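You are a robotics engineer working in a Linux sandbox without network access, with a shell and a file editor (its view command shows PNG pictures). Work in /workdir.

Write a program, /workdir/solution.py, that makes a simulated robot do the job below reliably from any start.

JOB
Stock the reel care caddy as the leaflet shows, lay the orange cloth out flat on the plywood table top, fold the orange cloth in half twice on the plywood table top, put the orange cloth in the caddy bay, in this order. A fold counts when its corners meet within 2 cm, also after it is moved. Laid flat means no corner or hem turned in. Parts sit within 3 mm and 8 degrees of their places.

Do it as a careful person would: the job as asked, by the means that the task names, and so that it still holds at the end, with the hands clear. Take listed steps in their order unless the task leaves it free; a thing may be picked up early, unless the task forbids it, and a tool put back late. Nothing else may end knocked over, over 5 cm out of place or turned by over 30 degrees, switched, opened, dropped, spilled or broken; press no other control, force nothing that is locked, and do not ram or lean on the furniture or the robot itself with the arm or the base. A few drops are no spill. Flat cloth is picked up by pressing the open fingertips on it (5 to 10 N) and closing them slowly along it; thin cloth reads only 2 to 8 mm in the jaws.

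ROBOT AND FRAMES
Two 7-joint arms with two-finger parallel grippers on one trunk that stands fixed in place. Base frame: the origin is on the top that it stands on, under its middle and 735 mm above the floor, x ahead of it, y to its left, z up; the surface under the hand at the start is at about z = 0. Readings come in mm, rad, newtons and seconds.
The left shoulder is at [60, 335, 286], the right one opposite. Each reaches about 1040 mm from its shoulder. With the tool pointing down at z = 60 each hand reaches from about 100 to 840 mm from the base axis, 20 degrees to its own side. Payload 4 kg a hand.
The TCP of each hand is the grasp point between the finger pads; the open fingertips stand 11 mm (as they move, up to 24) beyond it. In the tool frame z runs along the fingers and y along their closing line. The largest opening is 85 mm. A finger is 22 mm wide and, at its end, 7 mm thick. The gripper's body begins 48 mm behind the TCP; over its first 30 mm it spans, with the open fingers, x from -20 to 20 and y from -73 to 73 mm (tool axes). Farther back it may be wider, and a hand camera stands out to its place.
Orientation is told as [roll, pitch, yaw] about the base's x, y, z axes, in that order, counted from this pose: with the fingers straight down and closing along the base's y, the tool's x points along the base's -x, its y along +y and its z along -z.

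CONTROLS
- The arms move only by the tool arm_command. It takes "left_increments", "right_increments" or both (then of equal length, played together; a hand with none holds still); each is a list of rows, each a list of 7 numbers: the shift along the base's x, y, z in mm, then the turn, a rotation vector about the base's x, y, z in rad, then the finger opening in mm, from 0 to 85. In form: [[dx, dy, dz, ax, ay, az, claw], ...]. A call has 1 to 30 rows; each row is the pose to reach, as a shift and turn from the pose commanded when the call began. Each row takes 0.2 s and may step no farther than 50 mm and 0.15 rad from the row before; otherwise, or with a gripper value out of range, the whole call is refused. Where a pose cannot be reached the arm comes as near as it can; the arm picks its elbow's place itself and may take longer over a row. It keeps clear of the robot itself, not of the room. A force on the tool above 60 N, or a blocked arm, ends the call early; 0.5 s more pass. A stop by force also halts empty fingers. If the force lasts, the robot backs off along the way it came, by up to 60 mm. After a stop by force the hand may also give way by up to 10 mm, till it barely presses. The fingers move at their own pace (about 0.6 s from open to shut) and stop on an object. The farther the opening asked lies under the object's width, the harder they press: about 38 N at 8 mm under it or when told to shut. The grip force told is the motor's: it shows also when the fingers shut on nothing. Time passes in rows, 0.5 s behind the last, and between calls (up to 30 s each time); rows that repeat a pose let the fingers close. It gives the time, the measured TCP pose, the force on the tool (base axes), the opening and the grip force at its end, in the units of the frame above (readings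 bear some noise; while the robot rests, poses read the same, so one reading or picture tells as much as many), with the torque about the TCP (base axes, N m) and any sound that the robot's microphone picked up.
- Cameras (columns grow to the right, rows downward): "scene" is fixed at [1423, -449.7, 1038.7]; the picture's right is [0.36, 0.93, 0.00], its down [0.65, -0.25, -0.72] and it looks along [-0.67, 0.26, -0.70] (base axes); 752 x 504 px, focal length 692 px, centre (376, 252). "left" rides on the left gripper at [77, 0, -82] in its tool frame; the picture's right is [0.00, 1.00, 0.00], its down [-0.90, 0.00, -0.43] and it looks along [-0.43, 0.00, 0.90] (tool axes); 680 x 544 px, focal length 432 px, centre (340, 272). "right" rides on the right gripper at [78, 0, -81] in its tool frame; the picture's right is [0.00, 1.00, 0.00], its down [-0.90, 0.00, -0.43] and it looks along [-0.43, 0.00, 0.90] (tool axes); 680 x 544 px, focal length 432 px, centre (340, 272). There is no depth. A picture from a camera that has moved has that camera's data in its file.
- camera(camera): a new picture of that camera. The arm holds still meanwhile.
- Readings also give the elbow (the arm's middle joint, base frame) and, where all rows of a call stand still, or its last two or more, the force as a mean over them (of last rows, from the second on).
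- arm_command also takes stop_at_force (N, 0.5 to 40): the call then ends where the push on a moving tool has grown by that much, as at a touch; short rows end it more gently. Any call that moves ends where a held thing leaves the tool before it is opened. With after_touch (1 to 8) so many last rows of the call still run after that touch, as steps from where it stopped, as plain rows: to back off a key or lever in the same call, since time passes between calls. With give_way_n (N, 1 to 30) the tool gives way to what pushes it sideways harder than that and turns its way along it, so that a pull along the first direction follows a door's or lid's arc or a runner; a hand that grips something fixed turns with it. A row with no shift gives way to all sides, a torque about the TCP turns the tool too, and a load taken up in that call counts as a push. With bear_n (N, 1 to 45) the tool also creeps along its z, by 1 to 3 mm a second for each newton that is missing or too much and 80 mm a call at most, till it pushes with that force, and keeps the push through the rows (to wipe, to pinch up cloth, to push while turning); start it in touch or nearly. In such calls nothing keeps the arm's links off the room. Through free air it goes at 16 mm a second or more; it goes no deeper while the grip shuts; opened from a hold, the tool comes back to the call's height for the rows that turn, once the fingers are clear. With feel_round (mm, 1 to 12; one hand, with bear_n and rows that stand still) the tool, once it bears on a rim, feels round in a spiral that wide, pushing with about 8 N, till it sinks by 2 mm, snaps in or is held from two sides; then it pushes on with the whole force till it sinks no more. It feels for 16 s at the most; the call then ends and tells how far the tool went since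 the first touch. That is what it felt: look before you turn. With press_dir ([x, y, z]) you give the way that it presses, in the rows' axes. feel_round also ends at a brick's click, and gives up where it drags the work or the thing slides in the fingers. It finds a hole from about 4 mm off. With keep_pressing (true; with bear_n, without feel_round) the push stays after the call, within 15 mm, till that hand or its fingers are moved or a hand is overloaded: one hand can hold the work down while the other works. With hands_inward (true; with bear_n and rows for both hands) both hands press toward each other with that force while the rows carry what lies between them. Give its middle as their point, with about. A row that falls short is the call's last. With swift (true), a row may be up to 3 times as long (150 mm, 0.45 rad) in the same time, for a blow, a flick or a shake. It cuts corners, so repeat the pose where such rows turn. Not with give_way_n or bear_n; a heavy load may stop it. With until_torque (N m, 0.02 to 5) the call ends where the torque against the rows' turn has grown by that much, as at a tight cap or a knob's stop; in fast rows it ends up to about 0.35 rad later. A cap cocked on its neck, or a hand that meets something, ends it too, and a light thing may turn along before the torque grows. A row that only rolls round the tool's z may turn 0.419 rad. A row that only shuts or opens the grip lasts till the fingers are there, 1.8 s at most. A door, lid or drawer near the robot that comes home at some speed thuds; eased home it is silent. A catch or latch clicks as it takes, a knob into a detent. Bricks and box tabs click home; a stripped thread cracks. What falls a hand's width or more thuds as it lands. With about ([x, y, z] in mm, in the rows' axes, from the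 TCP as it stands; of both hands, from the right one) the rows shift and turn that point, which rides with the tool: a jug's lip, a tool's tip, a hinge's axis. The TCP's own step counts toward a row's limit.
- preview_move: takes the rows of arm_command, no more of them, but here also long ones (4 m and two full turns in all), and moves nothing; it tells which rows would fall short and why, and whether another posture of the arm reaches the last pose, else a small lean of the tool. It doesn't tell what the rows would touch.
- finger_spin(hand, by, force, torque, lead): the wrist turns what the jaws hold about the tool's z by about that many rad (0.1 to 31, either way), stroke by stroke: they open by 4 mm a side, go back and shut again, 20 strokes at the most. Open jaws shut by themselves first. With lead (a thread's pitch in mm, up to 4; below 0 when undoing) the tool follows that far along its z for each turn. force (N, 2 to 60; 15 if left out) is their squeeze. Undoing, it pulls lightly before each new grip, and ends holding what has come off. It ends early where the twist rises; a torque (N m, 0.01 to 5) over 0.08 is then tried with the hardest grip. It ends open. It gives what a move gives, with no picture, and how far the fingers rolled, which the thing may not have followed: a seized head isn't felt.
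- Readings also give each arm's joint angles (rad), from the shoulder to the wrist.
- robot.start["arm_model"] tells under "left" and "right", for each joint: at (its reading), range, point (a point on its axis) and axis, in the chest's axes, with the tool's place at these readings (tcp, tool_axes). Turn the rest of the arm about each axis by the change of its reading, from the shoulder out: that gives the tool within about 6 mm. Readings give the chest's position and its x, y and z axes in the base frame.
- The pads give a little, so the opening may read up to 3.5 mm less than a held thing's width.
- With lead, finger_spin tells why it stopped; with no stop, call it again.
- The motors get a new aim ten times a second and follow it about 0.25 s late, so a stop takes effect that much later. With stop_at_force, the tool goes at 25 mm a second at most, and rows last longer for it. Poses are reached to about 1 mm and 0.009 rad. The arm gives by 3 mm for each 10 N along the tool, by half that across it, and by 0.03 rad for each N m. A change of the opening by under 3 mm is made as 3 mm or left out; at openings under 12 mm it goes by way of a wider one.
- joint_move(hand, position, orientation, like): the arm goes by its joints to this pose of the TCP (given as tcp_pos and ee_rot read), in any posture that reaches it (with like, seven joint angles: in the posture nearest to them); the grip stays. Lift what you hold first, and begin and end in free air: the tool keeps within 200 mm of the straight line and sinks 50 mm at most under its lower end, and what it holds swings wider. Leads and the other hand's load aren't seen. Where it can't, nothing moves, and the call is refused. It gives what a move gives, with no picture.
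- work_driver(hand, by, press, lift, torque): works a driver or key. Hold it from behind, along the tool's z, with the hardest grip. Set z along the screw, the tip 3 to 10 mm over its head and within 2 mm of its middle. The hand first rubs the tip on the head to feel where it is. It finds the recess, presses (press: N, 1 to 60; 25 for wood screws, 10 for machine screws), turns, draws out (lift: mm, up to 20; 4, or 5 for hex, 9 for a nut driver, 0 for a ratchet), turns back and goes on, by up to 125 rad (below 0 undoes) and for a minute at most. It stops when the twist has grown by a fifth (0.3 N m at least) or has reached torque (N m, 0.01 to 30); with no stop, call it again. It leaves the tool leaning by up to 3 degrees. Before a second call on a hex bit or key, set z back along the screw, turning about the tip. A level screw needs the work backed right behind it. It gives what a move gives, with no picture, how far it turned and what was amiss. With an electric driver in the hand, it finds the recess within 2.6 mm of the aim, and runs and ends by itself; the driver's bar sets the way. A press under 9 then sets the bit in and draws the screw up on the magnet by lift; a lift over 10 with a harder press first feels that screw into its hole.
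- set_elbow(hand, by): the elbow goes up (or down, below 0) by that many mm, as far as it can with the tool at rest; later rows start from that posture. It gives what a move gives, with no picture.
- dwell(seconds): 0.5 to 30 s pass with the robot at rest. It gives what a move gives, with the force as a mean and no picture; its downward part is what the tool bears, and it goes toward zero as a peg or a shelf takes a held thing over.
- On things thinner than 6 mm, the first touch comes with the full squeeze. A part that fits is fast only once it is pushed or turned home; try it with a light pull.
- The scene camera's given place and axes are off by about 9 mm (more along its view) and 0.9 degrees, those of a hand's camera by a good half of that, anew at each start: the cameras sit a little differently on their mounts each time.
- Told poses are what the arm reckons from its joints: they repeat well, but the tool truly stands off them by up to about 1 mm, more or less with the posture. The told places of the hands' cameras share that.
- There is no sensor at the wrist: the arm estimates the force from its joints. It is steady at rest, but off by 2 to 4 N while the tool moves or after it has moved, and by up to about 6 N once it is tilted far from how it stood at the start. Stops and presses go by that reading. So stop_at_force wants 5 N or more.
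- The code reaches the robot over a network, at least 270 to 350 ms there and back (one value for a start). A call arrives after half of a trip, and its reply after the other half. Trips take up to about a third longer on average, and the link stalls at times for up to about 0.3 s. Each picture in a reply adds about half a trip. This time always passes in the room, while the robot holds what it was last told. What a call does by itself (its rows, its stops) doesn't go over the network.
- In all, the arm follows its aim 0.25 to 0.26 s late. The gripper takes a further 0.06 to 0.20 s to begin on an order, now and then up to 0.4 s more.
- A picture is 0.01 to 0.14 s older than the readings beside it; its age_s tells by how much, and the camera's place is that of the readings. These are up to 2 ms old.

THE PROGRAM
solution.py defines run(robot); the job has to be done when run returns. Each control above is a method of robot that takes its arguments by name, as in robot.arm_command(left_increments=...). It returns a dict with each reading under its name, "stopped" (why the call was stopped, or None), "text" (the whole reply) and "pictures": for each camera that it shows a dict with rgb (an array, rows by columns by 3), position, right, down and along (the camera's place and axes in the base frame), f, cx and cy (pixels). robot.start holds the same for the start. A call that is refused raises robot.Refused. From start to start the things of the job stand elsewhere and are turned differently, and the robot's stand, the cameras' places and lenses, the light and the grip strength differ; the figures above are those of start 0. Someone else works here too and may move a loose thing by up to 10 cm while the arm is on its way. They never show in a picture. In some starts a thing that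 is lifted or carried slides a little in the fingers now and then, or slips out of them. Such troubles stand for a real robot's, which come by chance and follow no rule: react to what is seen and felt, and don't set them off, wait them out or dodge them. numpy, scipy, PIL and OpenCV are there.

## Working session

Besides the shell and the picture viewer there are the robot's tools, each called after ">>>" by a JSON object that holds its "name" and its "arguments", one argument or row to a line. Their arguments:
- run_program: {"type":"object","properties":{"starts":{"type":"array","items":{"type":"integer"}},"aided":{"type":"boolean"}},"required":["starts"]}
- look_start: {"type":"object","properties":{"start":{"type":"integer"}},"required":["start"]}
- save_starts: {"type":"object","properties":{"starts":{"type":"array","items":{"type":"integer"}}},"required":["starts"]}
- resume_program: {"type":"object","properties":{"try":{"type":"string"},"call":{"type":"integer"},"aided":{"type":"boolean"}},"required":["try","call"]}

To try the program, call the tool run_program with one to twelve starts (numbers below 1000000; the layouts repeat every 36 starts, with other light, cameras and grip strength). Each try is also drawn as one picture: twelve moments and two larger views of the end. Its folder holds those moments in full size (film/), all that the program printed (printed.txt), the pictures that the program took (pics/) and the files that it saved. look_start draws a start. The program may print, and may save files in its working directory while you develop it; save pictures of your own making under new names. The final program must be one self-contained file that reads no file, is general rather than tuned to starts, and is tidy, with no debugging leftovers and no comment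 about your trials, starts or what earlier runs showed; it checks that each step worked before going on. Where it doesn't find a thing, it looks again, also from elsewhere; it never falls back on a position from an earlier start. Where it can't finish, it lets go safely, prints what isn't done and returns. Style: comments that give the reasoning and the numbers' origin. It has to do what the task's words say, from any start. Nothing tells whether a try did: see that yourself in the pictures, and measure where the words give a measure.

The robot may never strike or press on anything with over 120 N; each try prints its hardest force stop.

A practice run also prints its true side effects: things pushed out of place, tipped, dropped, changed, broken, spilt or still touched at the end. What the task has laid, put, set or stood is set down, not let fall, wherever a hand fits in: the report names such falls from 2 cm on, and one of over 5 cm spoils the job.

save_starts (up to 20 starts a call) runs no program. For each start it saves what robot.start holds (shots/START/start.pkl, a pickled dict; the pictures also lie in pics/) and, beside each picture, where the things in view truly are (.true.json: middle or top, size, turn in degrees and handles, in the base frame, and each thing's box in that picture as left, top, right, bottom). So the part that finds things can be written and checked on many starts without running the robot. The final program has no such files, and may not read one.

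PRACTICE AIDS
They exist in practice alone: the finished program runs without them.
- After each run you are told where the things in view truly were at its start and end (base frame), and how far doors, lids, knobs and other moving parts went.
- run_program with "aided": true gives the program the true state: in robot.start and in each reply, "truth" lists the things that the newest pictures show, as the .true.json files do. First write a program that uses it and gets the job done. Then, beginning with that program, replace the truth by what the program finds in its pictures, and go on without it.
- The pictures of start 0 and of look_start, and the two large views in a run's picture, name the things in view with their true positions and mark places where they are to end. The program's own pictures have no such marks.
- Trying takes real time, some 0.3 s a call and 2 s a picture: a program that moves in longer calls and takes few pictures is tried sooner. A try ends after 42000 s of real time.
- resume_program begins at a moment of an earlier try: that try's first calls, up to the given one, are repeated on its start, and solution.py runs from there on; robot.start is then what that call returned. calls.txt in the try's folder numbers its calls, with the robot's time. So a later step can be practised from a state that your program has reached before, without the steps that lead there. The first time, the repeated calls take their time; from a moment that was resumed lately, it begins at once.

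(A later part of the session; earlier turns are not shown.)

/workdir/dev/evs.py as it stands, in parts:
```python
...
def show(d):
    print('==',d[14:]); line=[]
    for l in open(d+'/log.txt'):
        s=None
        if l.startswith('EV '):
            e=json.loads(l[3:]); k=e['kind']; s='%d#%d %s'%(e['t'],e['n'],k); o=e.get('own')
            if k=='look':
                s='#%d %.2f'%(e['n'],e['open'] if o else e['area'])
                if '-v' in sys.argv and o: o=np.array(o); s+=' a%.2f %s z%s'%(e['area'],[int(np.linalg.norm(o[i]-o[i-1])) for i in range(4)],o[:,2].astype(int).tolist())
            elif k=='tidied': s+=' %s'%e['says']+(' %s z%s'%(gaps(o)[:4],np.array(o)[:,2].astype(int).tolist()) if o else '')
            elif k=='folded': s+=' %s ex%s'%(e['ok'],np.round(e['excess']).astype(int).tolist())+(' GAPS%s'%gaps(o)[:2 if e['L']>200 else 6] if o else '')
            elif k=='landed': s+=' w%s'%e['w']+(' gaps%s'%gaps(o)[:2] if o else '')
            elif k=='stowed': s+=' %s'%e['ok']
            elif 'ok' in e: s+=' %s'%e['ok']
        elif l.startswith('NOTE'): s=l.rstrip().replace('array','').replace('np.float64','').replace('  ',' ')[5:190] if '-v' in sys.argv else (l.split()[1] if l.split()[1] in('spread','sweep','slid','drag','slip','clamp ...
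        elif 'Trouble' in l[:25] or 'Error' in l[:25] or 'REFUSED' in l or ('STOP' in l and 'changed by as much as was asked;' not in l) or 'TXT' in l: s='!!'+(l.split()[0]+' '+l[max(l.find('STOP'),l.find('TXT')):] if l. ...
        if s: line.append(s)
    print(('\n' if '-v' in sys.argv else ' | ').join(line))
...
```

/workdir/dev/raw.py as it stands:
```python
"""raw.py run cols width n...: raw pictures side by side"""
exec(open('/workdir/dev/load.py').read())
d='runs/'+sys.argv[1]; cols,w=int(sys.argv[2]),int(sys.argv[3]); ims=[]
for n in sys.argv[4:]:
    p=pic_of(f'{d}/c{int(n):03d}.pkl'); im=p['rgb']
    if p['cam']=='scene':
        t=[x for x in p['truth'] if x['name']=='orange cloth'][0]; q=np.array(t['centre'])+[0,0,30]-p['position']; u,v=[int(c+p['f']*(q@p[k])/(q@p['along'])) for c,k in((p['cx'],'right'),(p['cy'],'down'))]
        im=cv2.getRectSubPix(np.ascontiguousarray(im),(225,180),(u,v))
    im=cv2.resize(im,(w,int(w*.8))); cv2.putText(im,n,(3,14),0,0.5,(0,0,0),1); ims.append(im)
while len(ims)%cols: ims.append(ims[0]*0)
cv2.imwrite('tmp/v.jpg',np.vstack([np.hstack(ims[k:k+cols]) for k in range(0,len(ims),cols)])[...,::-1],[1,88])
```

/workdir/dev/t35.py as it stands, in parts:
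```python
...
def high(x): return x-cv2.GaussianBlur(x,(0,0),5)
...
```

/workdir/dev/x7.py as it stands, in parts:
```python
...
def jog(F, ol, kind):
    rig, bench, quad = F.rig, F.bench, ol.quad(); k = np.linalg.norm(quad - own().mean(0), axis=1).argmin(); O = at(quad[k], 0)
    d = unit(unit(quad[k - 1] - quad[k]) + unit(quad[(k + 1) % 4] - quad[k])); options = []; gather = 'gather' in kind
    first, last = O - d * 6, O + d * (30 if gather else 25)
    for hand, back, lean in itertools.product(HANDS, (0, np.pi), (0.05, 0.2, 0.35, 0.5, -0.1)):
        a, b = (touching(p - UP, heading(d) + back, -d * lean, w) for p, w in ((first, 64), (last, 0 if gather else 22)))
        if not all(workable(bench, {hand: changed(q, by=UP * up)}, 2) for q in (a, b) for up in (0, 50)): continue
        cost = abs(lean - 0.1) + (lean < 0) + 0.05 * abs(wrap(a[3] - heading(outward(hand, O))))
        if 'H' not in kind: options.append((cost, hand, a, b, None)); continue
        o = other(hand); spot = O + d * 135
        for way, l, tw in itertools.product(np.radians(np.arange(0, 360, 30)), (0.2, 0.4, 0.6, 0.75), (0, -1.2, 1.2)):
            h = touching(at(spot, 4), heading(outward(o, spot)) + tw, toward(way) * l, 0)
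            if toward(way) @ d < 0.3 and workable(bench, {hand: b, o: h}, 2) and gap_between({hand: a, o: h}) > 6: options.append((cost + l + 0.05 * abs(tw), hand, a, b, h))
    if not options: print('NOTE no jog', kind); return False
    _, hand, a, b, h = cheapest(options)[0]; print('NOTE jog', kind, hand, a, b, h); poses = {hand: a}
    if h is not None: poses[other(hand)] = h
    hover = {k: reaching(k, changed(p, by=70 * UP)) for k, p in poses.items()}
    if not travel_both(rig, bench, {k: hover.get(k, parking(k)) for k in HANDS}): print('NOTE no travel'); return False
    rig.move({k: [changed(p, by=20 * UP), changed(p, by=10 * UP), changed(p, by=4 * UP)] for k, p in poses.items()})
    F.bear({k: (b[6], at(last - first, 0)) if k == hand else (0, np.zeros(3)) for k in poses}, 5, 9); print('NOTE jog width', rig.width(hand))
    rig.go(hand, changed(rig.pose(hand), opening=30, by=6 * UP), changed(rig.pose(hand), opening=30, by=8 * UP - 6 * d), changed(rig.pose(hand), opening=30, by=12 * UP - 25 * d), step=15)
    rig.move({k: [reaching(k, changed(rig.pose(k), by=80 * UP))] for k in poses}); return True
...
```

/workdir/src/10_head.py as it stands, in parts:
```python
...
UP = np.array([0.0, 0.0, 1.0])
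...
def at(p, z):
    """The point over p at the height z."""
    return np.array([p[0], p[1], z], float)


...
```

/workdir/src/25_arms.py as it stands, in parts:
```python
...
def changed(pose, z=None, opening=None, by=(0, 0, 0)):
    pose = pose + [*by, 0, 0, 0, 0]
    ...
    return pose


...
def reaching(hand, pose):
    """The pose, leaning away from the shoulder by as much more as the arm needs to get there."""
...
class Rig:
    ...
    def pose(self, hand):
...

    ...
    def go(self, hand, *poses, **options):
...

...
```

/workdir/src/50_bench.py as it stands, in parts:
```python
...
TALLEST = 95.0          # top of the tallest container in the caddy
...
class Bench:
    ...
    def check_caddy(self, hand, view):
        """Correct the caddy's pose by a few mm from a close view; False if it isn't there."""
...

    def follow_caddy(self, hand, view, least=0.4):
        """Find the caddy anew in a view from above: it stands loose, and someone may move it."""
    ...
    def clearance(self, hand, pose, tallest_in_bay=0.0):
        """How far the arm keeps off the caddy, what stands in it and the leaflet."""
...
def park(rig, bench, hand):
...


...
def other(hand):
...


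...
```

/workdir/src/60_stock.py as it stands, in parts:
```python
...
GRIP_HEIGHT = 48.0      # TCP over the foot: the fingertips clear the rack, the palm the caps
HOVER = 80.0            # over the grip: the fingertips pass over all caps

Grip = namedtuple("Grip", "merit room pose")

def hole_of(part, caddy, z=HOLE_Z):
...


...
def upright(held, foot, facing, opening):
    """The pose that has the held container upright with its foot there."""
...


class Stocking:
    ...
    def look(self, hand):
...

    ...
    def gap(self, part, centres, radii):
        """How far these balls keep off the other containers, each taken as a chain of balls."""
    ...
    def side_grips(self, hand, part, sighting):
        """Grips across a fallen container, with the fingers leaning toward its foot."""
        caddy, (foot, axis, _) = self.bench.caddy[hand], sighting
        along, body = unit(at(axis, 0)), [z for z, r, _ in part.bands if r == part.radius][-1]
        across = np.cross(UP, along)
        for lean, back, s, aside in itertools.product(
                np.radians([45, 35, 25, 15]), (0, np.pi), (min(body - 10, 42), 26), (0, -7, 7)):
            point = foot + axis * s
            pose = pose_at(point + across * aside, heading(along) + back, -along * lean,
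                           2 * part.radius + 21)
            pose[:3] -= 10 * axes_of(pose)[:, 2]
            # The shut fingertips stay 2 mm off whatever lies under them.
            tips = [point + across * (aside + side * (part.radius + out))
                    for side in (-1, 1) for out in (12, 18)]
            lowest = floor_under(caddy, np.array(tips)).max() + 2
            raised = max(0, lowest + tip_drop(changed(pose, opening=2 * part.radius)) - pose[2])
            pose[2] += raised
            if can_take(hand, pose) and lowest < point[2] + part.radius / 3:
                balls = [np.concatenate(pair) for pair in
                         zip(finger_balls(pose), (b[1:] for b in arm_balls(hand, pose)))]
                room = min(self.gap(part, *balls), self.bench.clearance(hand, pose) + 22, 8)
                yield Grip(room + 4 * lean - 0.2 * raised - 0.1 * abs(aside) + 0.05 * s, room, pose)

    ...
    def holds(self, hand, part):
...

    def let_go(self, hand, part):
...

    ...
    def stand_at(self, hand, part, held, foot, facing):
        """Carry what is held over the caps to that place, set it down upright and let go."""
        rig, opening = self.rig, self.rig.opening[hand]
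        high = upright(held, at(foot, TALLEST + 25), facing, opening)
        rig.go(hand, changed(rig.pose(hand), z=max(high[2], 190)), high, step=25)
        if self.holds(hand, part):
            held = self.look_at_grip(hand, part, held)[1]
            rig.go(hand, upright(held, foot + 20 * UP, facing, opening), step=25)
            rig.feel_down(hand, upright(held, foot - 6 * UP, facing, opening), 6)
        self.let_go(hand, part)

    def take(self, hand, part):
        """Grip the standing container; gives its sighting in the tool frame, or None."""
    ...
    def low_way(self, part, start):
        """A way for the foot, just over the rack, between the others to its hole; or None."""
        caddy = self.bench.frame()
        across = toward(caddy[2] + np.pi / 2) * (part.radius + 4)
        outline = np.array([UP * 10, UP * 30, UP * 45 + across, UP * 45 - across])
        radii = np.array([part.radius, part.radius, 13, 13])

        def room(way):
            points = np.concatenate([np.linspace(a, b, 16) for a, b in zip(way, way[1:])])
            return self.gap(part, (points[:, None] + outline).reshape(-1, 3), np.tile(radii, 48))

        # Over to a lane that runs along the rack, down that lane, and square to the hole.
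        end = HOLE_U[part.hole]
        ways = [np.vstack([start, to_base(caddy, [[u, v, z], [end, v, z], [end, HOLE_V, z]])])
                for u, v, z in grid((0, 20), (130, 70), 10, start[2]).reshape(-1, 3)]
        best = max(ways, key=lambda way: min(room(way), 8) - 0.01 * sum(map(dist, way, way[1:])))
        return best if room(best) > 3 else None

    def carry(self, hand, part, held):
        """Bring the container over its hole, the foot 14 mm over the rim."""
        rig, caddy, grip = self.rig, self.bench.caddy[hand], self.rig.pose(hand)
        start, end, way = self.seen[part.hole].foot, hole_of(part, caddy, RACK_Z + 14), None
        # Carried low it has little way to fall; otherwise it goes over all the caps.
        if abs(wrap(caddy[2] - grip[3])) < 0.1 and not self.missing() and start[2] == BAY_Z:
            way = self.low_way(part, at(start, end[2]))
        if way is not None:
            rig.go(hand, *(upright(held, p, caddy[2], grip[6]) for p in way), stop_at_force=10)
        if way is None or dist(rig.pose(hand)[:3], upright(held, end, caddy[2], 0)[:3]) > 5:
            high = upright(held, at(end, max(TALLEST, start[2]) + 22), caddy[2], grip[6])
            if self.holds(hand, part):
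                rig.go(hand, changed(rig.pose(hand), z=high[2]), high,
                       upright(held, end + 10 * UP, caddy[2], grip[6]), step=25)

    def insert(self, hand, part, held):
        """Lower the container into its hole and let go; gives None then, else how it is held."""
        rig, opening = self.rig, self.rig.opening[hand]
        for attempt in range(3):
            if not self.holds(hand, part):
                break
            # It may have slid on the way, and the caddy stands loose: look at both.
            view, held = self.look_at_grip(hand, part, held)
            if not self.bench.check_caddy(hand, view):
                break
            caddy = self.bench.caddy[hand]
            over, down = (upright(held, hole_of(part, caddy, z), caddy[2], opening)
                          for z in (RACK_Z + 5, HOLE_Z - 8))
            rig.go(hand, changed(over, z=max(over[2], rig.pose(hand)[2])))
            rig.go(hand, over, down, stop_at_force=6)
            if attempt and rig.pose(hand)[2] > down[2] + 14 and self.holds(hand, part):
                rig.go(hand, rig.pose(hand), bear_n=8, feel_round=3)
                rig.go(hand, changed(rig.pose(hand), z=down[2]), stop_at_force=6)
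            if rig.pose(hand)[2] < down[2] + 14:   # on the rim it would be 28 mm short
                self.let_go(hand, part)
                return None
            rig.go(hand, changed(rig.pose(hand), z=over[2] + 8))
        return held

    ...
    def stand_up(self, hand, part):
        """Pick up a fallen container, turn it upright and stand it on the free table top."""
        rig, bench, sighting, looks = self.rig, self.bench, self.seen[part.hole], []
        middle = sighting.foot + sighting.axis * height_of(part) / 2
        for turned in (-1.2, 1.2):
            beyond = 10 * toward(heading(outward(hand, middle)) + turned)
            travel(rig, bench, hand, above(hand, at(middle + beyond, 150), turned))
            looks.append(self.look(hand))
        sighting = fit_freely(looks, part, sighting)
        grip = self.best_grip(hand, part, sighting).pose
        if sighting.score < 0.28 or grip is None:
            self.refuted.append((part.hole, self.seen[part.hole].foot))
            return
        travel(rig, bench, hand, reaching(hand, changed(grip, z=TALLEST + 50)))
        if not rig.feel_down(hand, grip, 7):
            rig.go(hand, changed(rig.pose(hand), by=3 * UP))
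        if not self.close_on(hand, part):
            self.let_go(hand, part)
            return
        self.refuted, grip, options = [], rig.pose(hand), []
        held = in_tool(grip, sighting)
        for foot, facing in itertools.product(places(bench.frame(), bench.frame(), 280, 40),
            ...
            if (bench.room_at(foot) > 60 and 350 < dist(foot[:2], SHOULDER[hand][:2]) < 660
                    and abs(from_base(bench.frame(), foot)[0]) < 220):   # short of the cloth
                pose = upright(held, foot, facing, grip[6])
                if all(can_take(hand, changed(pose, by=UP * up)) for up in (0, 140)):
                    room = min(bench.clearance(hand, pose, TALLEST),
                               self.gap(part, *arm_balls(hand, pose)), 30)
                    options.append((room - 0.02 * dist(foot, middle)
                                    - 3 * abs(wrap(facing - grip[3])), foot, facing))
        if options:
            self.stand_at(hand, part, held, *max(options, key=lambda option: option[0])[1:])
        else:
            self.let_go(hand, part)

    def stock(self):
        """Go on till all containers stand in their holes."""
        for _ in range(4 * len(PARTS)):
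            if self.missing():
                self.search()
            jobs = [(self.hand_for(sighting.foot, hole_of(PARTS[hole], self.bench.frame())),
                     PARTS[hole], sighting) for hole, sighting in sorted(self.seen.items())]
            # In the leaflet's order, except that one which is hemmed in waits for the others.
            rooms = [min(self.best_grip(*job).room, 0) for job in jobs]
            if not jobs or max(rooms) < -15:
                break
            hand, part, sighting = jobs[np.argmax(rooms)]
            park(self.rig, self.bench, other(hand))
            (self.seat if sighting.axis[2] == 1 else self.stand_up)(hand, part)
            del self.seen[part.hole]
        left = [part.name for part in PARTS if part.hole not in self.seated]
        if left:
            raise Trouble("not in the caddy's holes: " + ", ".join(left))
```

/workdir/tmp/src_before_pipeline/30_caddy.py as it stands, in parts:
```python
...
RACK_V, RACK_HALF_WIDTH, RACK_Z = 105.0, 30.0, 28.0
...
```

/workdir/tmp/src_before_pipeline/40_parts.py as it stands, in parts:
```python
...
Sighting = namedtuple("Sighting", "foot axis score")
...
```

```bash
cd /workdir; python3 - <<'E'
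import re,glob
for f in sorted(glob.glob('runs/*/log.txt')):
    for l in open(f):
        if l.startswith('find_in_grip'):
            S=re.findall(r'S\(\[([^\]]*)\] \[([^\]]*)\] ([-\d.]+)\)',l)
            if len(S)==2:
                a,b=[[float(x) for x in s[0].split()] for s in S]
                if abs(a[2]-b[2])+abs(a[0]-b[0])>2: print(f[5:-8],l.split(',')[0][13:],a,b,S[1][1],S[1][2])
E
grep -c find_in_grip runs/0{33,46,51}_*/log.txt | awk -F: '{s+=$2} END {print s}'; grep -h "left the tool" runs/0{09,33,46,51}_*/log.txt | cut -c1-110 | head -40;  awk '/  #15[5-9] /{p=1} /stockfail/{p=0} p' runs/051_start0/log.txt | cut -c1-170 | sed 's/ q3,5,6,7.*ez[0-9]*//' | grep -v "^in_its\|^follow\|^fit_rack" | head -100
```

```text
046_start14 cleaner bottle [-0.0, -0.0, 47.8] [-0.2, 0.0, 60.8]  0.02  0.   -1.   0.23
051_start0 swab tube [-0.1, -0.0, 48.1] [0.4, 0.0, 66.7] -0.03  0.   -1.   0.15
051_start0 wax stick [-21.9, -0.0, 46.7] [-15.1, 0.0, 51.6]  0.62  0.   -0.79 0.09
051_start3 reel oil bottle [-1.5, 0.0, 47.9] [-1.7, 0.0, 67.6] -0.01  0.   -1.   0.41
051_start31 reel oil bottle [-0.3, -0.0, 48.0] [0.7, 0.0, 58.2] -0.02  0.   -1.   0.31
210
  #66 149s/523r  {'stop_at_force': 10} | r [381.4  18.3  86.5] F[1 0 1] w27.9 g0 q3,5,6,7 [-0.6  0.5  0.9 -1.3
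  #65 194s/2149r  {'stop_at_force': 6} | l [ 722.7 -192.5  358.8] F[1 0 0] w2.2 g19 q3,5,6,7 [ 0.2 -0.2  1.  -
  #83 244s/2746r  {'stop_at_force': 6} | l [742.1  28.9 362. ] F[ 0 -1  1] w0.4 g0 q3,5,6,7 [ 0.1 -0.1  1.3 -0
  #195 486s/2295r  {'stop_at_force': 6} | l [ 540.8 -179.5  363.6] F[ 1 -1  0] w0.0 g32 q3,5,6,7 [-0.1  0.1  1
  #180 436s/1863r   | l [684.6 -10.8  32.1] F[ 0  0 -1] w5.2 g8 q3,5,6,7 [ 0.  -0.   1.4 -0.5] ez406 | r [ 650
  #177 434s/2018r  {'stop_at_force': 6} | l [725.   76.6 360.8] F[-2 -2  0] w2.4 g21 q3,5,6,7 [-0.7  0.1  1.5 
  #100 226s/607r   | r [415.6   6.8 187.4] F[0 3 0] w14.7 g0 q3,5,6,7 [-0.6  0.4  1.1 -1. ] ez628 STOP: stoppe
  #42 98s/207r   | r [483.6 -45.  165.5] F[ 2 -2  0] w32.8 g0 q3,5,6,7 [-0.7  0.5  1.1 -1. ] ez609 STOP: stopp
  #209 546s/3376r   | l [ 524.6 -231.5   51.4] F[-2 -4  2] w0.7 g0 q3,5,6,7 [ 0.   1.5  0.6 -1.5] ez499 | r [ 
  #155 358s/1000r   | l [555.8 153.5  55.3] F[ 0 -2  0] w26.9 g0
  #156 359s/1005r   | l [555.5 153.6 135.8] F[0 0 0] w26.9 g0
insert(left, graphite tube, S([-1.5 -0.  47.5] [-0.  0. -1.] 0.65)) -> None [0.9s]
  #157 361s/1010r   | l [570.4 155.6 135.3] F[ 1  0 -1] w85.0 g0
  #158 picture left
  #159 365s/1022r   | l [379.4 399.8 450.5] F[ 0  0 -1] w85.0 g0
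  #160 369s/1032r   | r [373.9  68.6 149.4] F[ 0  1 -1] w84.7 g0
  #161 picture right
  #162 375s/1048r   | r [359.7  79.2 150.6] F[0 0 2] w84.7 g0
  #163 picture right
fit_freely(((., .), (., .)), wax stick, S([390.7  52.4  16.4] [-0.81  0.59  0.  ] 0.44)) -> S([390.3  53.7  16.2] [-0.81  0.59 -0.02] 0.46) [2.1s]
  #164 384s/1073r   | r [362.9  65.2 145.4] F[ 0 -1  1] w38.5 g0
  #165 389s/1088r  {'stop_at_force': 7} | r [363.2  64.   35.4] F[0 0 0] w38.5 g0
  #166 391s/1094r   | r [363.3  64.3  35.8] F[0 0 1] w16.8 g17
  #167 397s/1119r   | r [ 420.6 -185.8  147. ] F[-1  4  0] w16.8 g17
  #168 picture right
find_in_grip(wax stick, [ 420.6  -185.8   147.     -1.04   -0.67    1.16   11.8 ], S([22.  -0.  26.2] [-0.97  0.   -0.24] 0.46)) -> S([22.  -0.  26.2] [-0.97  0.   -0.24]
  #169 400s/1134r   | r [ 419.8 -181.1   57.5] F[-5  9 29] w16.8 g17
  #170 401s/1140r  {'stop_at_force': 6} | r [ 419.7 -180.6   56.1] F[-1  2  0] w16.8 g17 STOP: stopped in row 1 (right hand): the for
  #171 402s/1146r  {'stop_at_force': 6} | r [ 419.9 -180.7   56.4] F[-3  2  4] w16.8 g17 STOP: stopped in row 1 (right hand): the for
  #172 404s/1153r   | r [ 419.8 -180.6   56.4] F[-2  2  1] w30.1 g0
  #173 405s/1158r   | r [ 457.8 -246.6   83. ] F[-3  0  2] w30.1 g0
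stand_at(right, wax stick, S([22.  -0.  26.2] [-0.97  0.   -0.24] 0.46), [ 410.53 -167.85    0.  ], 5.24) -> None [0.5s]
  #174 410s/1174r   | r [517.7 -19.9 290.3] F[0 1 1] w85.0 g0
  #175 picture right
find_standing(wax stick) -> S([ 431.9 -189.     0. ] [0. 0. 1.] 0.41) [0.0s]
find_lying(wax stick) -> S([ 419.9 -173.5    8.4] [ 0.56 -0.83  0.  ] 0.42) [0.3s]
  #176 413s/1188r   | r [ 444.2 -207.9  149.6] F[0 1 1] w85.0 g0
  #177 picture right
  #178 419s/1208r   | r [ 438.9 -189.1  150.2] F[-1  0  0] w85.0 g0
  #179 picture right
fit_freely(((., .), (., .)), wax stick, S([ 419.9 -173.5    8.4] [ 0.56 -0.83  0.  ] 0.42)) -> S([ 418.5 -175.     8.6] [ 0.6  -0.8  -0.02] 0.38) [1.8s]
  #180 428s/1239r   | r [ 448.1 -214.6  145. ] F[-2  3  1] w38.1 g0
  #181 434s/1257r  {'stop_at_force': 7} | r [ 447.  -214.2   26. ] F[0 2 0] w38.1 g0
  #182 436s/1265r   | r [ 446.9 -214.3   26.1] F[0 2 0] w16.8 g18
  #183 442s/1297r   | r [ 435.5 -236.5  168.7] F[1 1 0] w16.8 g18
  #184 picture right
find_in_grip(wax stick, [ 435.5  -236.5   168.7    -0.52    0.7    -0.4    11.8 ], S([-21.9  -0.   46.7] [ 0.72 -0.   -0.69] 0.38)) -> S([-15.1   0.   51.6] [ 0.62  0.   
  #185 445s/1311r   | r [ 432.5 -236.2   69.5] F[ 0  0 -1] w16.8 g18
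  #186 447s/1320r  {'stop_at_force': 6} | r [ 433.5 -235.6   52.5] F[-1  0  1] w16.8 g18 STOP: stopped in row 1 (right hand): the for
  #187 448s/1326r  {'stop_at_force': 6} | r [ 433.3 -235.6   52.5] F[-1  0  0] w16.8 g18 STOP: stopped in row 1 (right hand): the for
  #188 449s/1332r   | r [ 433.3 -235.7   52.4] F[-1  0  0] w30.1 g0
  #189 451s/1336r   | r [ 391.3 -211.5  115.7] F[ 0  2 -1] w30.1 g0
stand_at(right, wax stick, S([-21.9  -0.   46.7] [ 0.72 -0.   -0.69] 0.38), [ 450.77 -245.74    0.  ], 5.76) -> None [0.4s]
  #190 454s/1347r   | r [518.9 -17.8 290.2] F[0 0 1] w85.0 g0
  #191 picture right
find_standing(wax stick) -> S([506.5 201.5   0. ] [0. 0. 1.] 0.24) [0.0s]
find_lying(wax stick) -> S([531.2 202.4   8.4] [-1.   -0.07  0.  ] 0.32) [0.2s]
  #192 460s/1366r   | r [436.5  77.  290. ] F[1 0 0] w85.0 g0
  #193 picture right
find_standing(wax stick) -> S([486.8 190.7   0. ] [0. 0. 1.] 0.31) [0.0s]
find_lying(wax stick) -> S([527.4 184.8   8.4] [-0.94  0.34  0.  ] 0.51) [0.3s]
Traceback (most recent call last):
  File "solution.py", line 2547, in dev_run
    try: Stocking(rig, bench).stock(); ev('stocked')
         ~~~~~~~~~~~~~~~~~~~~~~~~~~^^
  File "solution.py", line 1371, in stock
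    raise Trouble("not in the caddy's holes: " + ", ".join(left))
<run_path>.Trouble: not in the caddy's holes: wax stick
```

```bash
cd /workdir; awk '/  #3[5-9] /{p=1} /  #62 /{p=0} p' runs/051_start3/log.txt | cut -c1-190 | sed 's/ q3,5,6,7.*ez[0-9]*//' | grep -v "^in_its\|^follow" | head -70; sed -n '/^def find_in_grip/,/^def /p' src/40_parts.py
```

```text
  #35 picture right
fit_rack 0.99 [-0.35 -0.31 -0.04]
find_standing(grease jar) -> S([515.2 -78.7   8. ] [0. 0. 1.] 0.61) [0.0s]
  #36 87s/179r   | r [535.3 -78.6 135.7] F[2 0 0] w85.3 g0
  #37 picture right
find_standing(grease jar) -> S([515.3 -77.3   8. ] [0. 0. 1.] 0.66) [0.0s]
  #38 89s/184r   | r [515.4 -77.3 135.7] F[ 2 -2  2] w61.2 g0
  #39 93s/192r  {'stop_at_force': 8} | r [514.5 -77.   56.2] F[ 2 -1 -1] w61.2 g0
  #40 picture right
  #41 96s/200r   | r [514.7 -76.9  56.5] F[ 2 -1 -1] w38.2 g20
take(right, grease jar) -> S([ 1.2  0.  48.5] [-0. -0. -1.] 0.61) [0.2s]
  #42 98s/207r   | r [483.6 -45.  165.5] F[ 2 -2  0] w32.8 g0 STOP: stopped in row 8 (right hand): the held thing left the tool; the commanded pose is no
insert(right, grease jar, S([ 1.2  0.  48.5] [-0. -0. -1.] 0.61)) -> S([ 1.2  0.  48.5] [-0. -0. -1.] 0.61) [0.0s]
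  #43 100s/211r   | r [483.6 -45.  165.4] F[ 1 -4 -1] w50.8 g0
  #44 101s/215r   | r [482.8 -45.3 245.7] F[ 4 -1 -2] w50.8 g0
  #45 104s/219r   | r [508.8 -58.4 289.7] F[1 0 0] w85.0 g0
  #46 picture right
fit_rack 0.91 [0.52 0.61 0.03]
find_standing(grease jar) -> S([514.7 -89.9   8. ] [0. 0. 1.] 0.13) [0.0s]
find_lying(grease jar) -> S([ 514.3 -106.5   26.9] [0.03 1.   0.  ] 0.12) [0.0s]
find_standing(cleaner bottle) -> S([445.6 -80.7   8. ] [0. 0. 1.] 0.58) [0.0s]
find_standing(reel oil bottle) -> S([540.7   7.6   8. ] [0. 0. 1.] 0.54) [0.0s]
find_standing(swab tube) -> S([413.3   5.8   8. ] [0. 0. 1.] 0.60) [0.0s]
find_standing(graphite tube) -> S([477.4   9.8   8. ] [0. 0. 1.] 0.57) [0.0s]
find_standing(polish jar) -> S([375.5 -77.8   8. ] [0. 0. 1.] 0.66) [0.0s]
find_standing(wax stick) -> S([350.4   3.    8. ] [0. 0. 1.] 0.56) [0.0s]
  #47 110s/232r   | r [431.1  39.6 290. ] F[ 3 -2  0] w85.0 g0
  #48 picture right
fit_rack 1.00 [-0.47 -0.6  -0.01]
find_standing(grease jar) -> S([514.  -82.6   8. ] [0. 0. 1.] 0.62) [0.0s]
  #49 115s/245r   | r [533.6 -83.  135.6] F[ 1 -1 -1] w85.0 g0
  #50 picture right
find_standing(grease jar) -> S([514.3 -81.4   8. ] [0. 0. 1.] 0.60) [0.0s]
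  #51 116s/250r   | r [514.1 -81.3 136.4] F[ 3  1 -2] w60.8 g0
  #52 121s/261r  {'stop_at_force': 8} | r [514.4 -81.1  55.8] F[ 1  0 -1] w60.8 g0
  #53 picture right
  #54 123s/269r   | r [514.3 -80.9  56.3] F[ 2 -2 -1] w37.4 g20
take(right, grease jar) -> S([-0.1  0.  48.3] [-0. -0. -1.] 0.64) [0.2s]
  #55 128s/288r   | r [338.1 104.7 100.2] F[ 2 -2 -1] w37.4 g20
  #56 picture right
find_in_grip(grease jar, [338.1 104.7 100.2  -0.   -0.    0.   32.8], S([-0.1  0.  48.3] [-0. -0. -1.] 0.64)) -> S([-0.1  0.  48.3] [-0. -0. -1.] 0.64) [0.2s]
fit_rack 0.27 [-0.25  0.58 -0.03]
  #57 130s/296r   | r [338.6 105.5 100.2] F[ 1 -1 -3] w37.4 g21
  #58 134s/307r  {'stop_at_force': 6} | r [337.5 106.2  56.1] F[0 0 0] w37.4 g20 STOP: stopped in row 2 (right hand): the force on the tool changed by as
  #59 135s/311r   | r [337.6 106.2  56.1] F[0 0 0] w50.8 g0
  #60 136s/315r   | r [337.7 106.3 136.9] F[ 2 -2  1] w50.8 g0
insert(right, grease jar, S([-0.1  0.  48.3] [-0. -0. -1.] 0.64)) -> None [0.4s]
  #61 138s/317r   | r [353.  106.  135.7] F[ 1 -2  0] w85.3 g0
def find_in_grip(view, maps, part, pose, held):
    """The held container in the tool frame: it may have slid or swung between the flat pads."""
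    R = axes_of(pose)

    def best(shift, angle, reach, swing):
        shifts = shift + grid((0, 0), (reach, reach), reach / 6, 0).reshape(-1, 3)[:, [0, 2, 1]]
        likely = np.exp(-(shifts[:, 0] / 7) ** 2)   # its weight pulls it down, not aside
        found = []
        for tried in angle + np.linspace(-swing, swing, 13):
            swung = Rot.from_rotvec([0, tried, 0]).as_matrix()
            feet, axis = swung @ held.foot + shifts, swung @ held.axis
            scores = agreement(view, maps, part, pose[:3] + feet @ R.T, R @ axis) * likely
            k = scores.argmax()
            found.append((Sighting(feet[k], axis, scores[k]), shifts[k], tried))
        return max(found, key=lambda entry: entry[0].score)

    state = np.zeros(3), 0.0
    for reach, swing in ((15, 0.6), (5, 0.15), (1.5, 0.04), (0.5, 0.01)):
        moved, *state = best(*state, reach, swing)
    # One picture tells depth poorly: a change is believed only where it fits clearly better.
    return moved if moved.score > 1.2 * best(np.zeros(3), 0.0, 0.6, 0.01)[0].score else held


def floor_under(caddy, points):
```

```bash
cd /workdir; python3 dev/raw.py 051_start0 2 680 191 193 >/dev/null; python3 - <<'E'
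p='src/60_stock.py'; s=open(p).read()
s=s.replace('''HOVER = 80.0            # over the grip: the fingertips pass over all caps
''','''HOVER = 80.0            # over the grip: the fingertips pass over all caps
SLIP = 27.0             # a carried foot keeps this far over things: it may slide 20 mm in the fingers
''')
s=s.replace('''                room = min(self.gap(part, *balls), self.bench.clearance(hand, pose) + 22, 8)
''','''                # Once the container is upright, the hand must still be over the table.
                headroom = ((balls[0] - foot) @ axis - balls[1])[:-4].min()
                room = min(self.gap(part, *balls), self.bench.clearance(hand, pose) + 22, headroom, 8)
''')
s=s.replace("high = upright(held, at(foot, TALLEST + 25), facing, opening)","high = upright(held, at(foot, TALLEST + SLIP), facing, opening)")
s=s.replace('''        """Bring the container over its hole, the foot 14 mm over the rim."""''','''        """Bring the container over its hole."""''')
s=s.replace("hole_of(part, caddy, RACK_Z + 14), None","hole_of(part, caddy, RACK_Z + SLIP), None")
s=s.replace('''            high = upright(held, at(end, max(TALLEST, start[2]) + 22), caddy[2], grip[6])
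            if self.holds(hand, part):
                rig.go(hand, changed(rig.pose(hand), z=high[2]), high,
                       upright(held, end + 10 * UP, caddy[2], grip[6]), step=25)
''','''            high = upright(held, at(end, TALLEST + SLIP), caddy[2], grip[6])
            if self.holds(hand, part):
                rig.go(hand, changed(rig.pose(hand), z=high[2]), high,
                       upright(held, end, caddy[2], grip[6]), step=25)
''')
s=s.replace('''        outline = np.array([UP * 10, UP * 30, UP * 45 + across, UP * 45 - across])
''','''        outline = np.array([UP * -10, UP * 20, UP * 45 + across, UP * 45 - across])
''')
s=s.replace('''            if not self.bench.check_caddy(hand, view):
                break
            caddy = self.bench.caddy[hand]
''','''            if not self.bench.check_caddy(hand, view):
                rig.go(hand, reaching(hand, changed(rig.pose(hand), z=270)), step=25)
                if not self.bench.follow_caddy(hand, rig.look(hand), 0.24):
                    break
                caddy = self.bench.caddy[hand]
                rig.go(hand, *(upright(held, hole_of(part, caddy, z + SLIP), caddy[2], opening)
                               for z in (TALLEST, RACK_Z)), step=25)
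                continue
            caddy = self.bench.caddy[hand]
''')
s=s.replace('''        """Pick up a fallen container, turn it upright and stand it on the free table top."""''','''        """Pick up a fallen container, turn it upright and stand it on the free table top; gives
        its sighting there."""''')
s=s.replace('''            self.refuted.append((part.hole, self.seen[part.hole].foot))
            return
        travel''','''            self.refuted.append((part.hole, self.seen[part.hole].foot))
            return None
        travel''')
s=s.replace('''            self.let_go(hand, part)
            return
        self.refuted, grip, options''','''            self.let_go(hand, part)
            return None
        self.refuted, grip, options''')
s=s.replace('''        if options:
            self.stand_at(hand, part, held, *max(options, key=lambda option: option[0])[1:])
        else:
            self.let_go(hand, part)
''','''        if not options:
            self.let_go(hand, part)
            return None
        _, foot, facing = max(options, key=lambda option: option[0])
        self.stand_at(hand, part, held, foot, facing)
        return Sighting(foot, UP, 1.0)
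''')
s=s.replace('''            if not jobs or max(rooms) < -15:
                break
            hand, part, sighting = jobs[np.argmax(rooms)]
            park(self.rig, self.bench, other(hand))
            (self.seat if sighting.axis[2] == 1 else self.stand_up)(hand, part)
            del self.seen[part.hole]
''','''            if not jobs:
                break
            hand, part, sighting = jobs[np.argmax(rooms)]
            if max(rooms) < -15:   # more likely a mirage, such as its picture on the leaflet
                self.refuted.append((part.hole, self.seen.pop(part.hole).foot))
                continue
            park(self.rig, self.bench, other(hand))
            self.seen[part.hole] = (self.seat if sighting.axis[2] == 1 else self.stand_up)(hand, part)
            self.seen = {hole: sighting for hole, sighting in self.seen.items() if sighting}
''')
open(p,'w').write(s)
E
```

```text
(no output)
```

View /workdir/tmp/v.jpg

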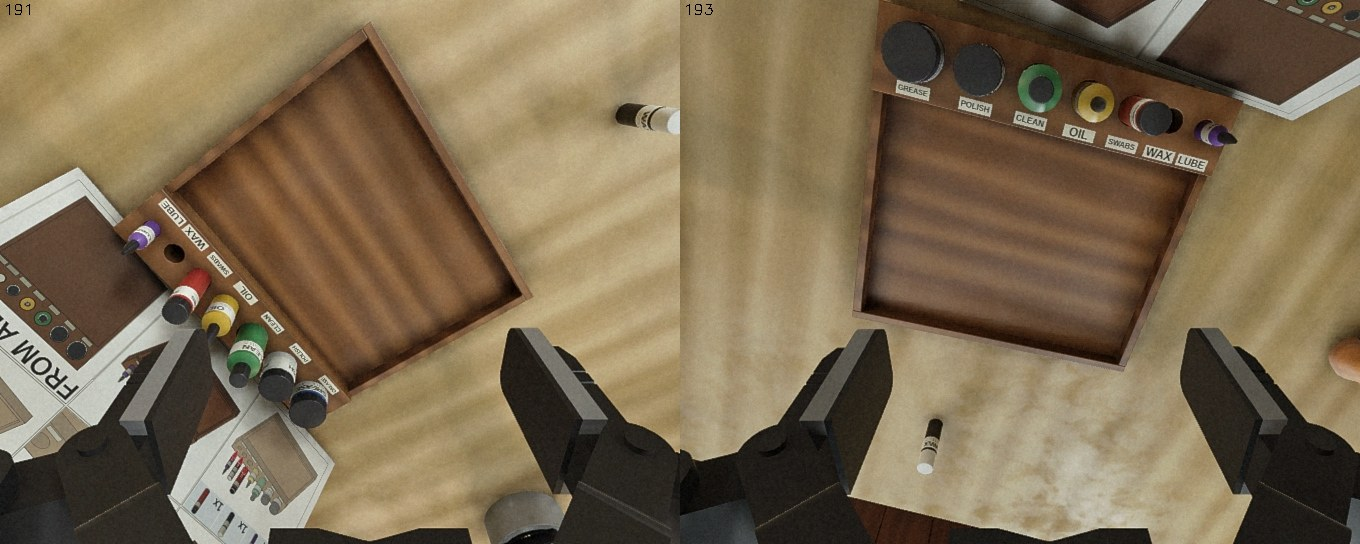

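```bash
cd /workdir; sh() { grep -A$3 -m1 "^  #$2 " runs/051_start$1/log.txt | grep -v "^EV" | sed 's/array//g; s/np.float64//g; s/; the commanded pose.*//; s/STOP: stopped in/STOP/; s/the force on the tool changed by as much as was asked/force/; s/out of reach, approached as far as the arm can//' | cut -c1-420; echo; }; sh 13 141 14; sh 28 151 13; sh 2 141 12; sh 10 145 12
```

```text
  #141 picture right
NOTE spread 0.05 [(([872.,  62.]), -36), (([866., -48.]), 19)] Lane(middle=([650., -50.,   0.]), heading=(-1.5707963267948966), trail=([ 1.,  0., -0.])) over 0.0
  #142 323s/864r   | l [866.3  66.7  94.5] F[-1 -1  1] w40.7 g0 q3,5,6,7 [-0.3 -0.   0.7  0.5] ez444 | r [862.7 -49.7  96. ] F[2 0 0] w40.5 g0 q3,5,6,7 [-0.4  0.5  0.9 -0.2] ez417
  #143 324s/871r   | l [866.8  65.6  47.2] F[ 0 -2  2] w40.7 g0 q3,5,6,7 [-0.3 -0.   0.6  0.6] ez419 | r [861.7 -49.4  46.9] F[1 0 2] w40.5 g0 q3,5,6,7 [-0.5  0.6  0.9 -0.3] ez393
  #144 326s/885r   | l [867.4  65.8  31.1] F[-1 -2  1] w40.7 g0 q3,5,6,7 [-0.3 -0.   0.6  0.6] ez408 | r [862.7 -49.6  30.6] F[2 0 2] w40.7 g0 q3,5,6,7 [-0.4  0.6  0.8 -0.3] ez388
  #145 330s/934r  {'bear_n': 8, 'press_dir': [0, 0, -1]} | l [860.7  56.1  28. ] F[1 1 8] w2.8 g8 q3,5,6,7 [-0.3 -0.   0.6  0.5] ez412 | r [860.  -31.8  28.6] F[ 1 -3  8] w5.3 g12 q3,5,6,7 [-0.4  0.6  0.8 -0.3] ez383
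  #146 331s/955r   | l [856.6  53.8  30.8] F[ 0 -1  1] w2.8 g8 q3,5,6,7 [-0.3 -0.   0.6  0.5] ez416 | r [856.7 -31.2  32.6] F[ 2 -1  0] w4.4 g9 q3,5,6,7 [-0.4  0.6  0.8 -0.3] ez386
NOTE pinch True [2.8, 4.4] [[866.85, 66.04, 25.27, -0.68, 0.48, -0.38, 40.0], [862.27, -49.54, 25.52, 0.28, 0.47, 0.13, 40.0]]
  #147 339s/1057r   | l [857.3  56.1 114.7] F[-3 10 -8] w2.8 g8 q3,5,6,7 [-0.1  1.4  0.3 -0.9] ez500 | r [859.6 -42.7 122.1] F[  5 -13   7] w4.4 g9 q3,5,6,7 [-1.2  2.1  1.  -1.1] ez374 TXT: right hand : row 8 (row 8: the arm would meet the other arm; short by 12.0 mm and 0.0 rad)
  #148 341s/1082r  {'stop_at_force': 6} | l [857.9  56.8 133.5] F[-2 -1  1] w2.8 g8 q3,5,6,7 [-0.1  1.4  0.3 -0.9] ez508 | r [857.1 -46.  137.8] F[ 2 -2  0] w4.4 g9 q3,5,6,7 [-1.2  2.   1.1 -1.1] ez388 STOP row 2 (right hand): force (hand on the other arm); 
  #149 345s/1165r  {'stop_at_force': 6} | l [858.7  82.9 186. ] F[-2 -4  0] w2.8 g9 q3,5,6,7 [-0.4  1.2  0.4 -0.5] ez531 | r [852.6 -73.6 188.5] F[2 1 2] w3.7 g43 q3,5,6,7 [-1.3  1.9  1.1 -0.9] ez419 STOP row 4 (right hand): force
NOTE stretch 151
  #150 350s/1281r   | l [999.7  31.2 336.7] F[-2 -3  0] w2.8 g8 q3,5,6,7 [-0.6  1.   0.3 -0.2] ez452 | r [1002.3 -129.2  341. ] F[4 0 2] w3.7 g44 q3,5,6,7 [-1.4  1.8  0.7 -0.5] ez410

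  #151 picture right
NOTE spread -0.21 [(([854., 153.]), -65), (([886.,  56.]), 5)] Lane(middle=([650., -50.,   0.]), heading=(-1.5707963267948966), trail=([ 1.,  0., -0.])) over 0.0
  #152 333s/910r   | l [850.9 155.9  95.4] F[-2 -1  0] w39.6 g0 q3,5,6,7 [-0.3 -0.   1.   0.7] ez438 | r [877.5  52.5  94.7] F[ 1  1 -2] w39.6 g0 q3,5,6,7 [-0.4  0.6  0.6 -0.3] ez415
  #153 334s/917r   | l [851.9 156.2  47.1] F[-2 -1  2] w39.6 g0 q3,5,6,7 [-0.3 -0.   0.9  0.8] ez415 | r [877.5  51.4  46.5] F[ 1 -1 -1] w39.6 g0 q3,5,6,7 [-0.4  0.6  0.5 -0.4] ez390
  #154 336s/934r   | l [850.7 156.   31.4] F[-2  0  1] w40.0 g0 q3,5,6,7 [-0.3 -0.   0.8  0.8] ez407 | r [876.6  52.   30.3] F[ 1  2 -1] w39.6 g0 q3,5,6,7 [-0.4  0.6  0.5 -0.4] ez381
  #155 340s/989r  {'bear_n': 8, 'press_dir': [0, 0, -1]} | l [846.4 149.6  27.3] F[-4  0  8] w10.3 g31 q3,5,6,7 [-0.3 -0.   0.8  0.8] ez412 | r [874.5  68.6  27.8] F[ 3 -2  9] w5.2 g8 q3,5,6,7 [-0.3  0.6  0.5 -0.4] ez374
  #156 341s/1007r   | l [843.4 149.2  31.2] F[-3 -1  1] w10.3 g31 q3,5,6,7 [-0.3 -0.   0.8  0.8] ez416 | r [869.9  69.9  28.5] F[2 1 1] w4.8 g6 q3,5,6,7 [-0.3  0.6  0.5 -0.4] ez377
NOTE pinch True [10.3, 4.8] [[851.2, 155.91, 25.52, -0.81, 0.34, -0.35, 40.0], [877.18, 51.79, 24.65, 0.41, 0.67, 0.29, 40.0]]
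  #157 344s/1041r   | l [846.5 141.2  59.5] F[-2 10  5] w10.8 g33 q3,5,6,7 [0.4 0.2 0.3 0.2] ez471 | r [870.4  51.3  50. ] F[  3 -10  -8] w2.4 g34 q3,5,6,7 [ 0.   0.7  0.1 -0.8] ez424 TXT: left hand : row 8 (row 8: the arm would meet the other arm; short by 6.0 mm and 0.157 rad)
  #158 346s/1065r  {'stop_at_force': 6} | l [842.1 145.1  78.8] F[-2 -2  1] w10.8 g33 q3,5,6,7 [0.4 0.2 0.3 0.2] ez485 | r [872.6  49.3  71.5] F[ 3 -1 -3] w2.4 g34 q3,5,6,7 [ 0.1  0.7  0.1 -0.8] ez436 STOP row 2 (right hand): force (hand on the other arm); 
  #159 349s/1112r  {'stop_at_force': 6} | l [833.2 165.6 123.8] F[ 0 -2  0] w10.3 g32 q3,5,6,7 [0.3 0.3 0.4 0.3] ez524 | r [876.1  32.3 117.6] F[ 1  1 -2] w2.4 g34 q3,5,6,7 [-0.1  0.7  0.2 -0.7] ez466 STOP row 3 (right hand): force
  #160 351s/1153r  {'stop_at_force': 6} | l [831.1 170.7 141.7] F[-1  0  1] w8.8 g27 q3,5,6,7 [0.2 0.2 0.5 0.4] ez536 | r [876.8  27.9 135.3] F[ 2 -1 -4] w2.4 g34 q3,5,6,7 [-0.1  0.7  0.2 -0.6] ez477 STOP row 2 (left hand): force

  #141 picture right
NOTE spread 0.14 [(([802.,  71.]), -48), (([821., -45.]), -1)] Lane(middle=([650., -30.,   0.]), heading=(-1.5707963267948966), trail=([ 1.,  0., -0.])) over 0.0
  #142 320s/855r   | l [800.4  71.9  95.3] F[-2  0  0] w39.9 g0 q3,5,6,7 [-0.2  0.   1.   0.4] ez467 | r [820.5 -45.3  95. ] F[-1  0  1] w39.7 g0 q3,5,6,7 [-0.5  0.6  1.1 -0.4] ez424
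  #143 321s/862r   | l [800.9  72.1  48.1] F[-2  0  1] w39.9 g0 q3,5,6,7 [-0.2  0.   0.9  0.4] ez445 | r [819.8 -45.8  47.6] F[-1  1  1] w39.7 g0 q3,5,6,7 [-0.4  0.6  1.  -0.4] ez406
  #144 323s/872r   | l [800.6  71.1  30. ] F[-1  2  2] w39.9 g0 q3,5,6,7 [-0.2  0.   0.8  0.4] ez438 | r [820.3 -45.5  31.2] F[-1  0  3] w39.9 g0 q3,5,6,7 [-0.4  0.6  1.  -0.5] ez398
  #145 327s/914r  {'bear_n': 8, 'press_dir': [0, 0, -1]} | l [795.8  62.1  27.3] F[-1  2  9] w2.7 g5 q3,5,6,7 [-0.2  0.   0.8  0.4] ez443 | r [820.1 -27.6  28.4] F[-2 -3  9] w6.1 g12 q3,5,6,7 [-0.4  0.6  1.  -0.5] ez389
  #146 328s/932r   | l [791.6  60.9  31.7] F[-1  1  1] w2.3 g4 q3,5,6,7 [-0.2  0.   0.8  0.4] ez445 | r [816.9 -25.8  33.7] F[-1  0  1] w6.1 g12 q3,5,6,7 [-0.4  0.6  1.  -0.5] ez392
NOTE pinch True [2.3, 6.1] [[800.74, 71.6, 25.41, -0.67, 0.29, -0.23, 40.0], [819.99, -45.54, 25.41, 0.14, 0.36, 0.05, 40.0]]
  #147 336s/1045r   | l [792.1  54.8 252. ] F[-4 11 12] w2.3 g3 q3,5,6,7 [-0.3  1.2  0.7 -0.6] ez578 | r [808.3 -44.1 243. ] F[ -1 -10 -12] w5.2 g30 q3,5,6,7 [-1.1  1.8  0.9 -1.4] ez499 TXT: left hand : row 16 (row 16: the arm would meet the other arm; short by 12.0 mm and 0.0 rad)
  #148 340s/1096r  {'stop_at_force': 6} | l [783.7  93.8 277. ] F[ 0 -1  2] w2.3 g3 q3,5,6,7 [-0.5  1.   0.9 -0.2] ez588 | r [813.4 -76.6 291.3] F[-2  2  1] w5.2 g31 q3,5,6,7 [-1.2  1.5  1.  -1.1] ez514 STOP row 4 (left hand): force
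  #149 341s/1141r  {'stop_at_force': 6} | l [782.   93.9 282.3] F[-1 -1  1] w2.3 g3 q3,5,6,7 [-0.5  1.   0.9 -0.2] ez589 | r [812.5 -78.3 294.2] F[-2  1 -1] w5.2 g31 q3,5,6,7 [-1.2  1.5  1.  -1.1] ez516 STOP row 1 (left hand): force

  #145 picture right
NOTE spread -1.04 [(([822.,  52.]), -37), (([819., -48.]), 4)] Lane(middle=([650., -50.,   0.]), heading=(-1.5707963267948966), trail=([ 1.,  0., -0.])) over 0.0
  #146 334s/902r   | l [814.3  58.3  94.6] F[-1  0  0] w40.0 g0 q3,5,6,7 [-0.4 -0.1  0.3  0.6] ez499 | r [818.6 -49.3  95.3] F[-2 -1  0] w39.6 g0 q3,5,6,7 [-0.4  0.6  1.1 -0.6] ez431
  #147 335s/910r   | l [814.5  58.4  46.2] F[-1  0  0] w40.0 g0 q3,5,6,7 [-0.4 -0.1  0.2  0.6] ez468 | r [818.6 -48.6  47.4] F[ 0 -1 -1] w39.6 g0 q3,5,6,7 [-0.4  0.6  1.  -0.6] ez406
  #148 337s/926r   | l [815.   58.3  30.7] F[-1  0  2] w40.0 g0 q3,5,6,7 [-0.4 -0.1  0.2  0.6] ez456 | r [817.4 -48.9  31.6] F[-1  1  0] w39.6 g0 q3,5,6,7 [-0.4  0.6  1.  -0.6] ez400
  #149 341s/974r  {'bear_n': 8, 'press_dir': [0, 0, -1]} | l [808.3  48.1  27.1] F[0 1 7] w3.6 g4 q3,5,6,7 [-0.4 -0.1  0.1  0.6] ez458 | r [820.9 -30.3  27.8] F[-1 -3  6] w6.8 g12 q3,5,6,7 [-0.4  0.6  1.  -0.6] ez384
  #150 343s/999r   | l [805.1  46.7  30. ] F[-1  0 -1] w2.0 g21 q3,5,6,7 [-0.4 -0.1  0.2  0.6] ez463 | r [816.8 -28.7  29.2] F[-1 -1 -2] w4.8 g22 q3,5,6,7 [-0.4  0.6  1.  -0.6] ez386
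NOTE pinch True [2.0, 4.8] [[814.54, 58.37, 24.65, -0.67, 0.58, -0.45, 40.0], [818.29, -48.52, 25.41, 0.04, 0.37, 0.01, 40.0]]
  #151 347s/1061r   | l [808.2  43.2  57.6] F[0 1 0] w2.0 g22 q3,5,6,7 [ 0.5  0.9 -0.1 -0.8] ez481 | r [813.3 -46.8  53.6] F[ 0 -3  0] w4.8 g22 q3,5,6,7 [ 0.2  0.8  0.2 -1.3] ez481 STOP row 6 (left hand): the arm was blocked (arm near the other arm)
  #152 352s/1164r  {'stop_at_force': 6} | l [808.9  81.7 140.5] F[ 1 -1 -1] w2.4 g22 q3,5,6,7 [-0.2  1.   0.3 -0.4] ez548 | r [811.9 -82.2 141.4] F[-1  3 -2] w4.8 g22 q3,5,6,7 [-0.1  0.7  0.4 -1. ] ez542 STOP row 5 (left hand): force
  #153 355s/1218r  {'stop_at_force': 6} | l [807.2  82.7 161.6] F[ 1 -2 -1] w2.4 g22 q3,5,6,7 [-0.3  1.   0.4 -0.3] ez553 | r [809.4 -84.1 164.6] F[-1  2  0] w4.8 g22 q3,5,6,7 [-0.2  0.6  0.5 -0.9] ez553 STOP row 2 (left hand): force
```

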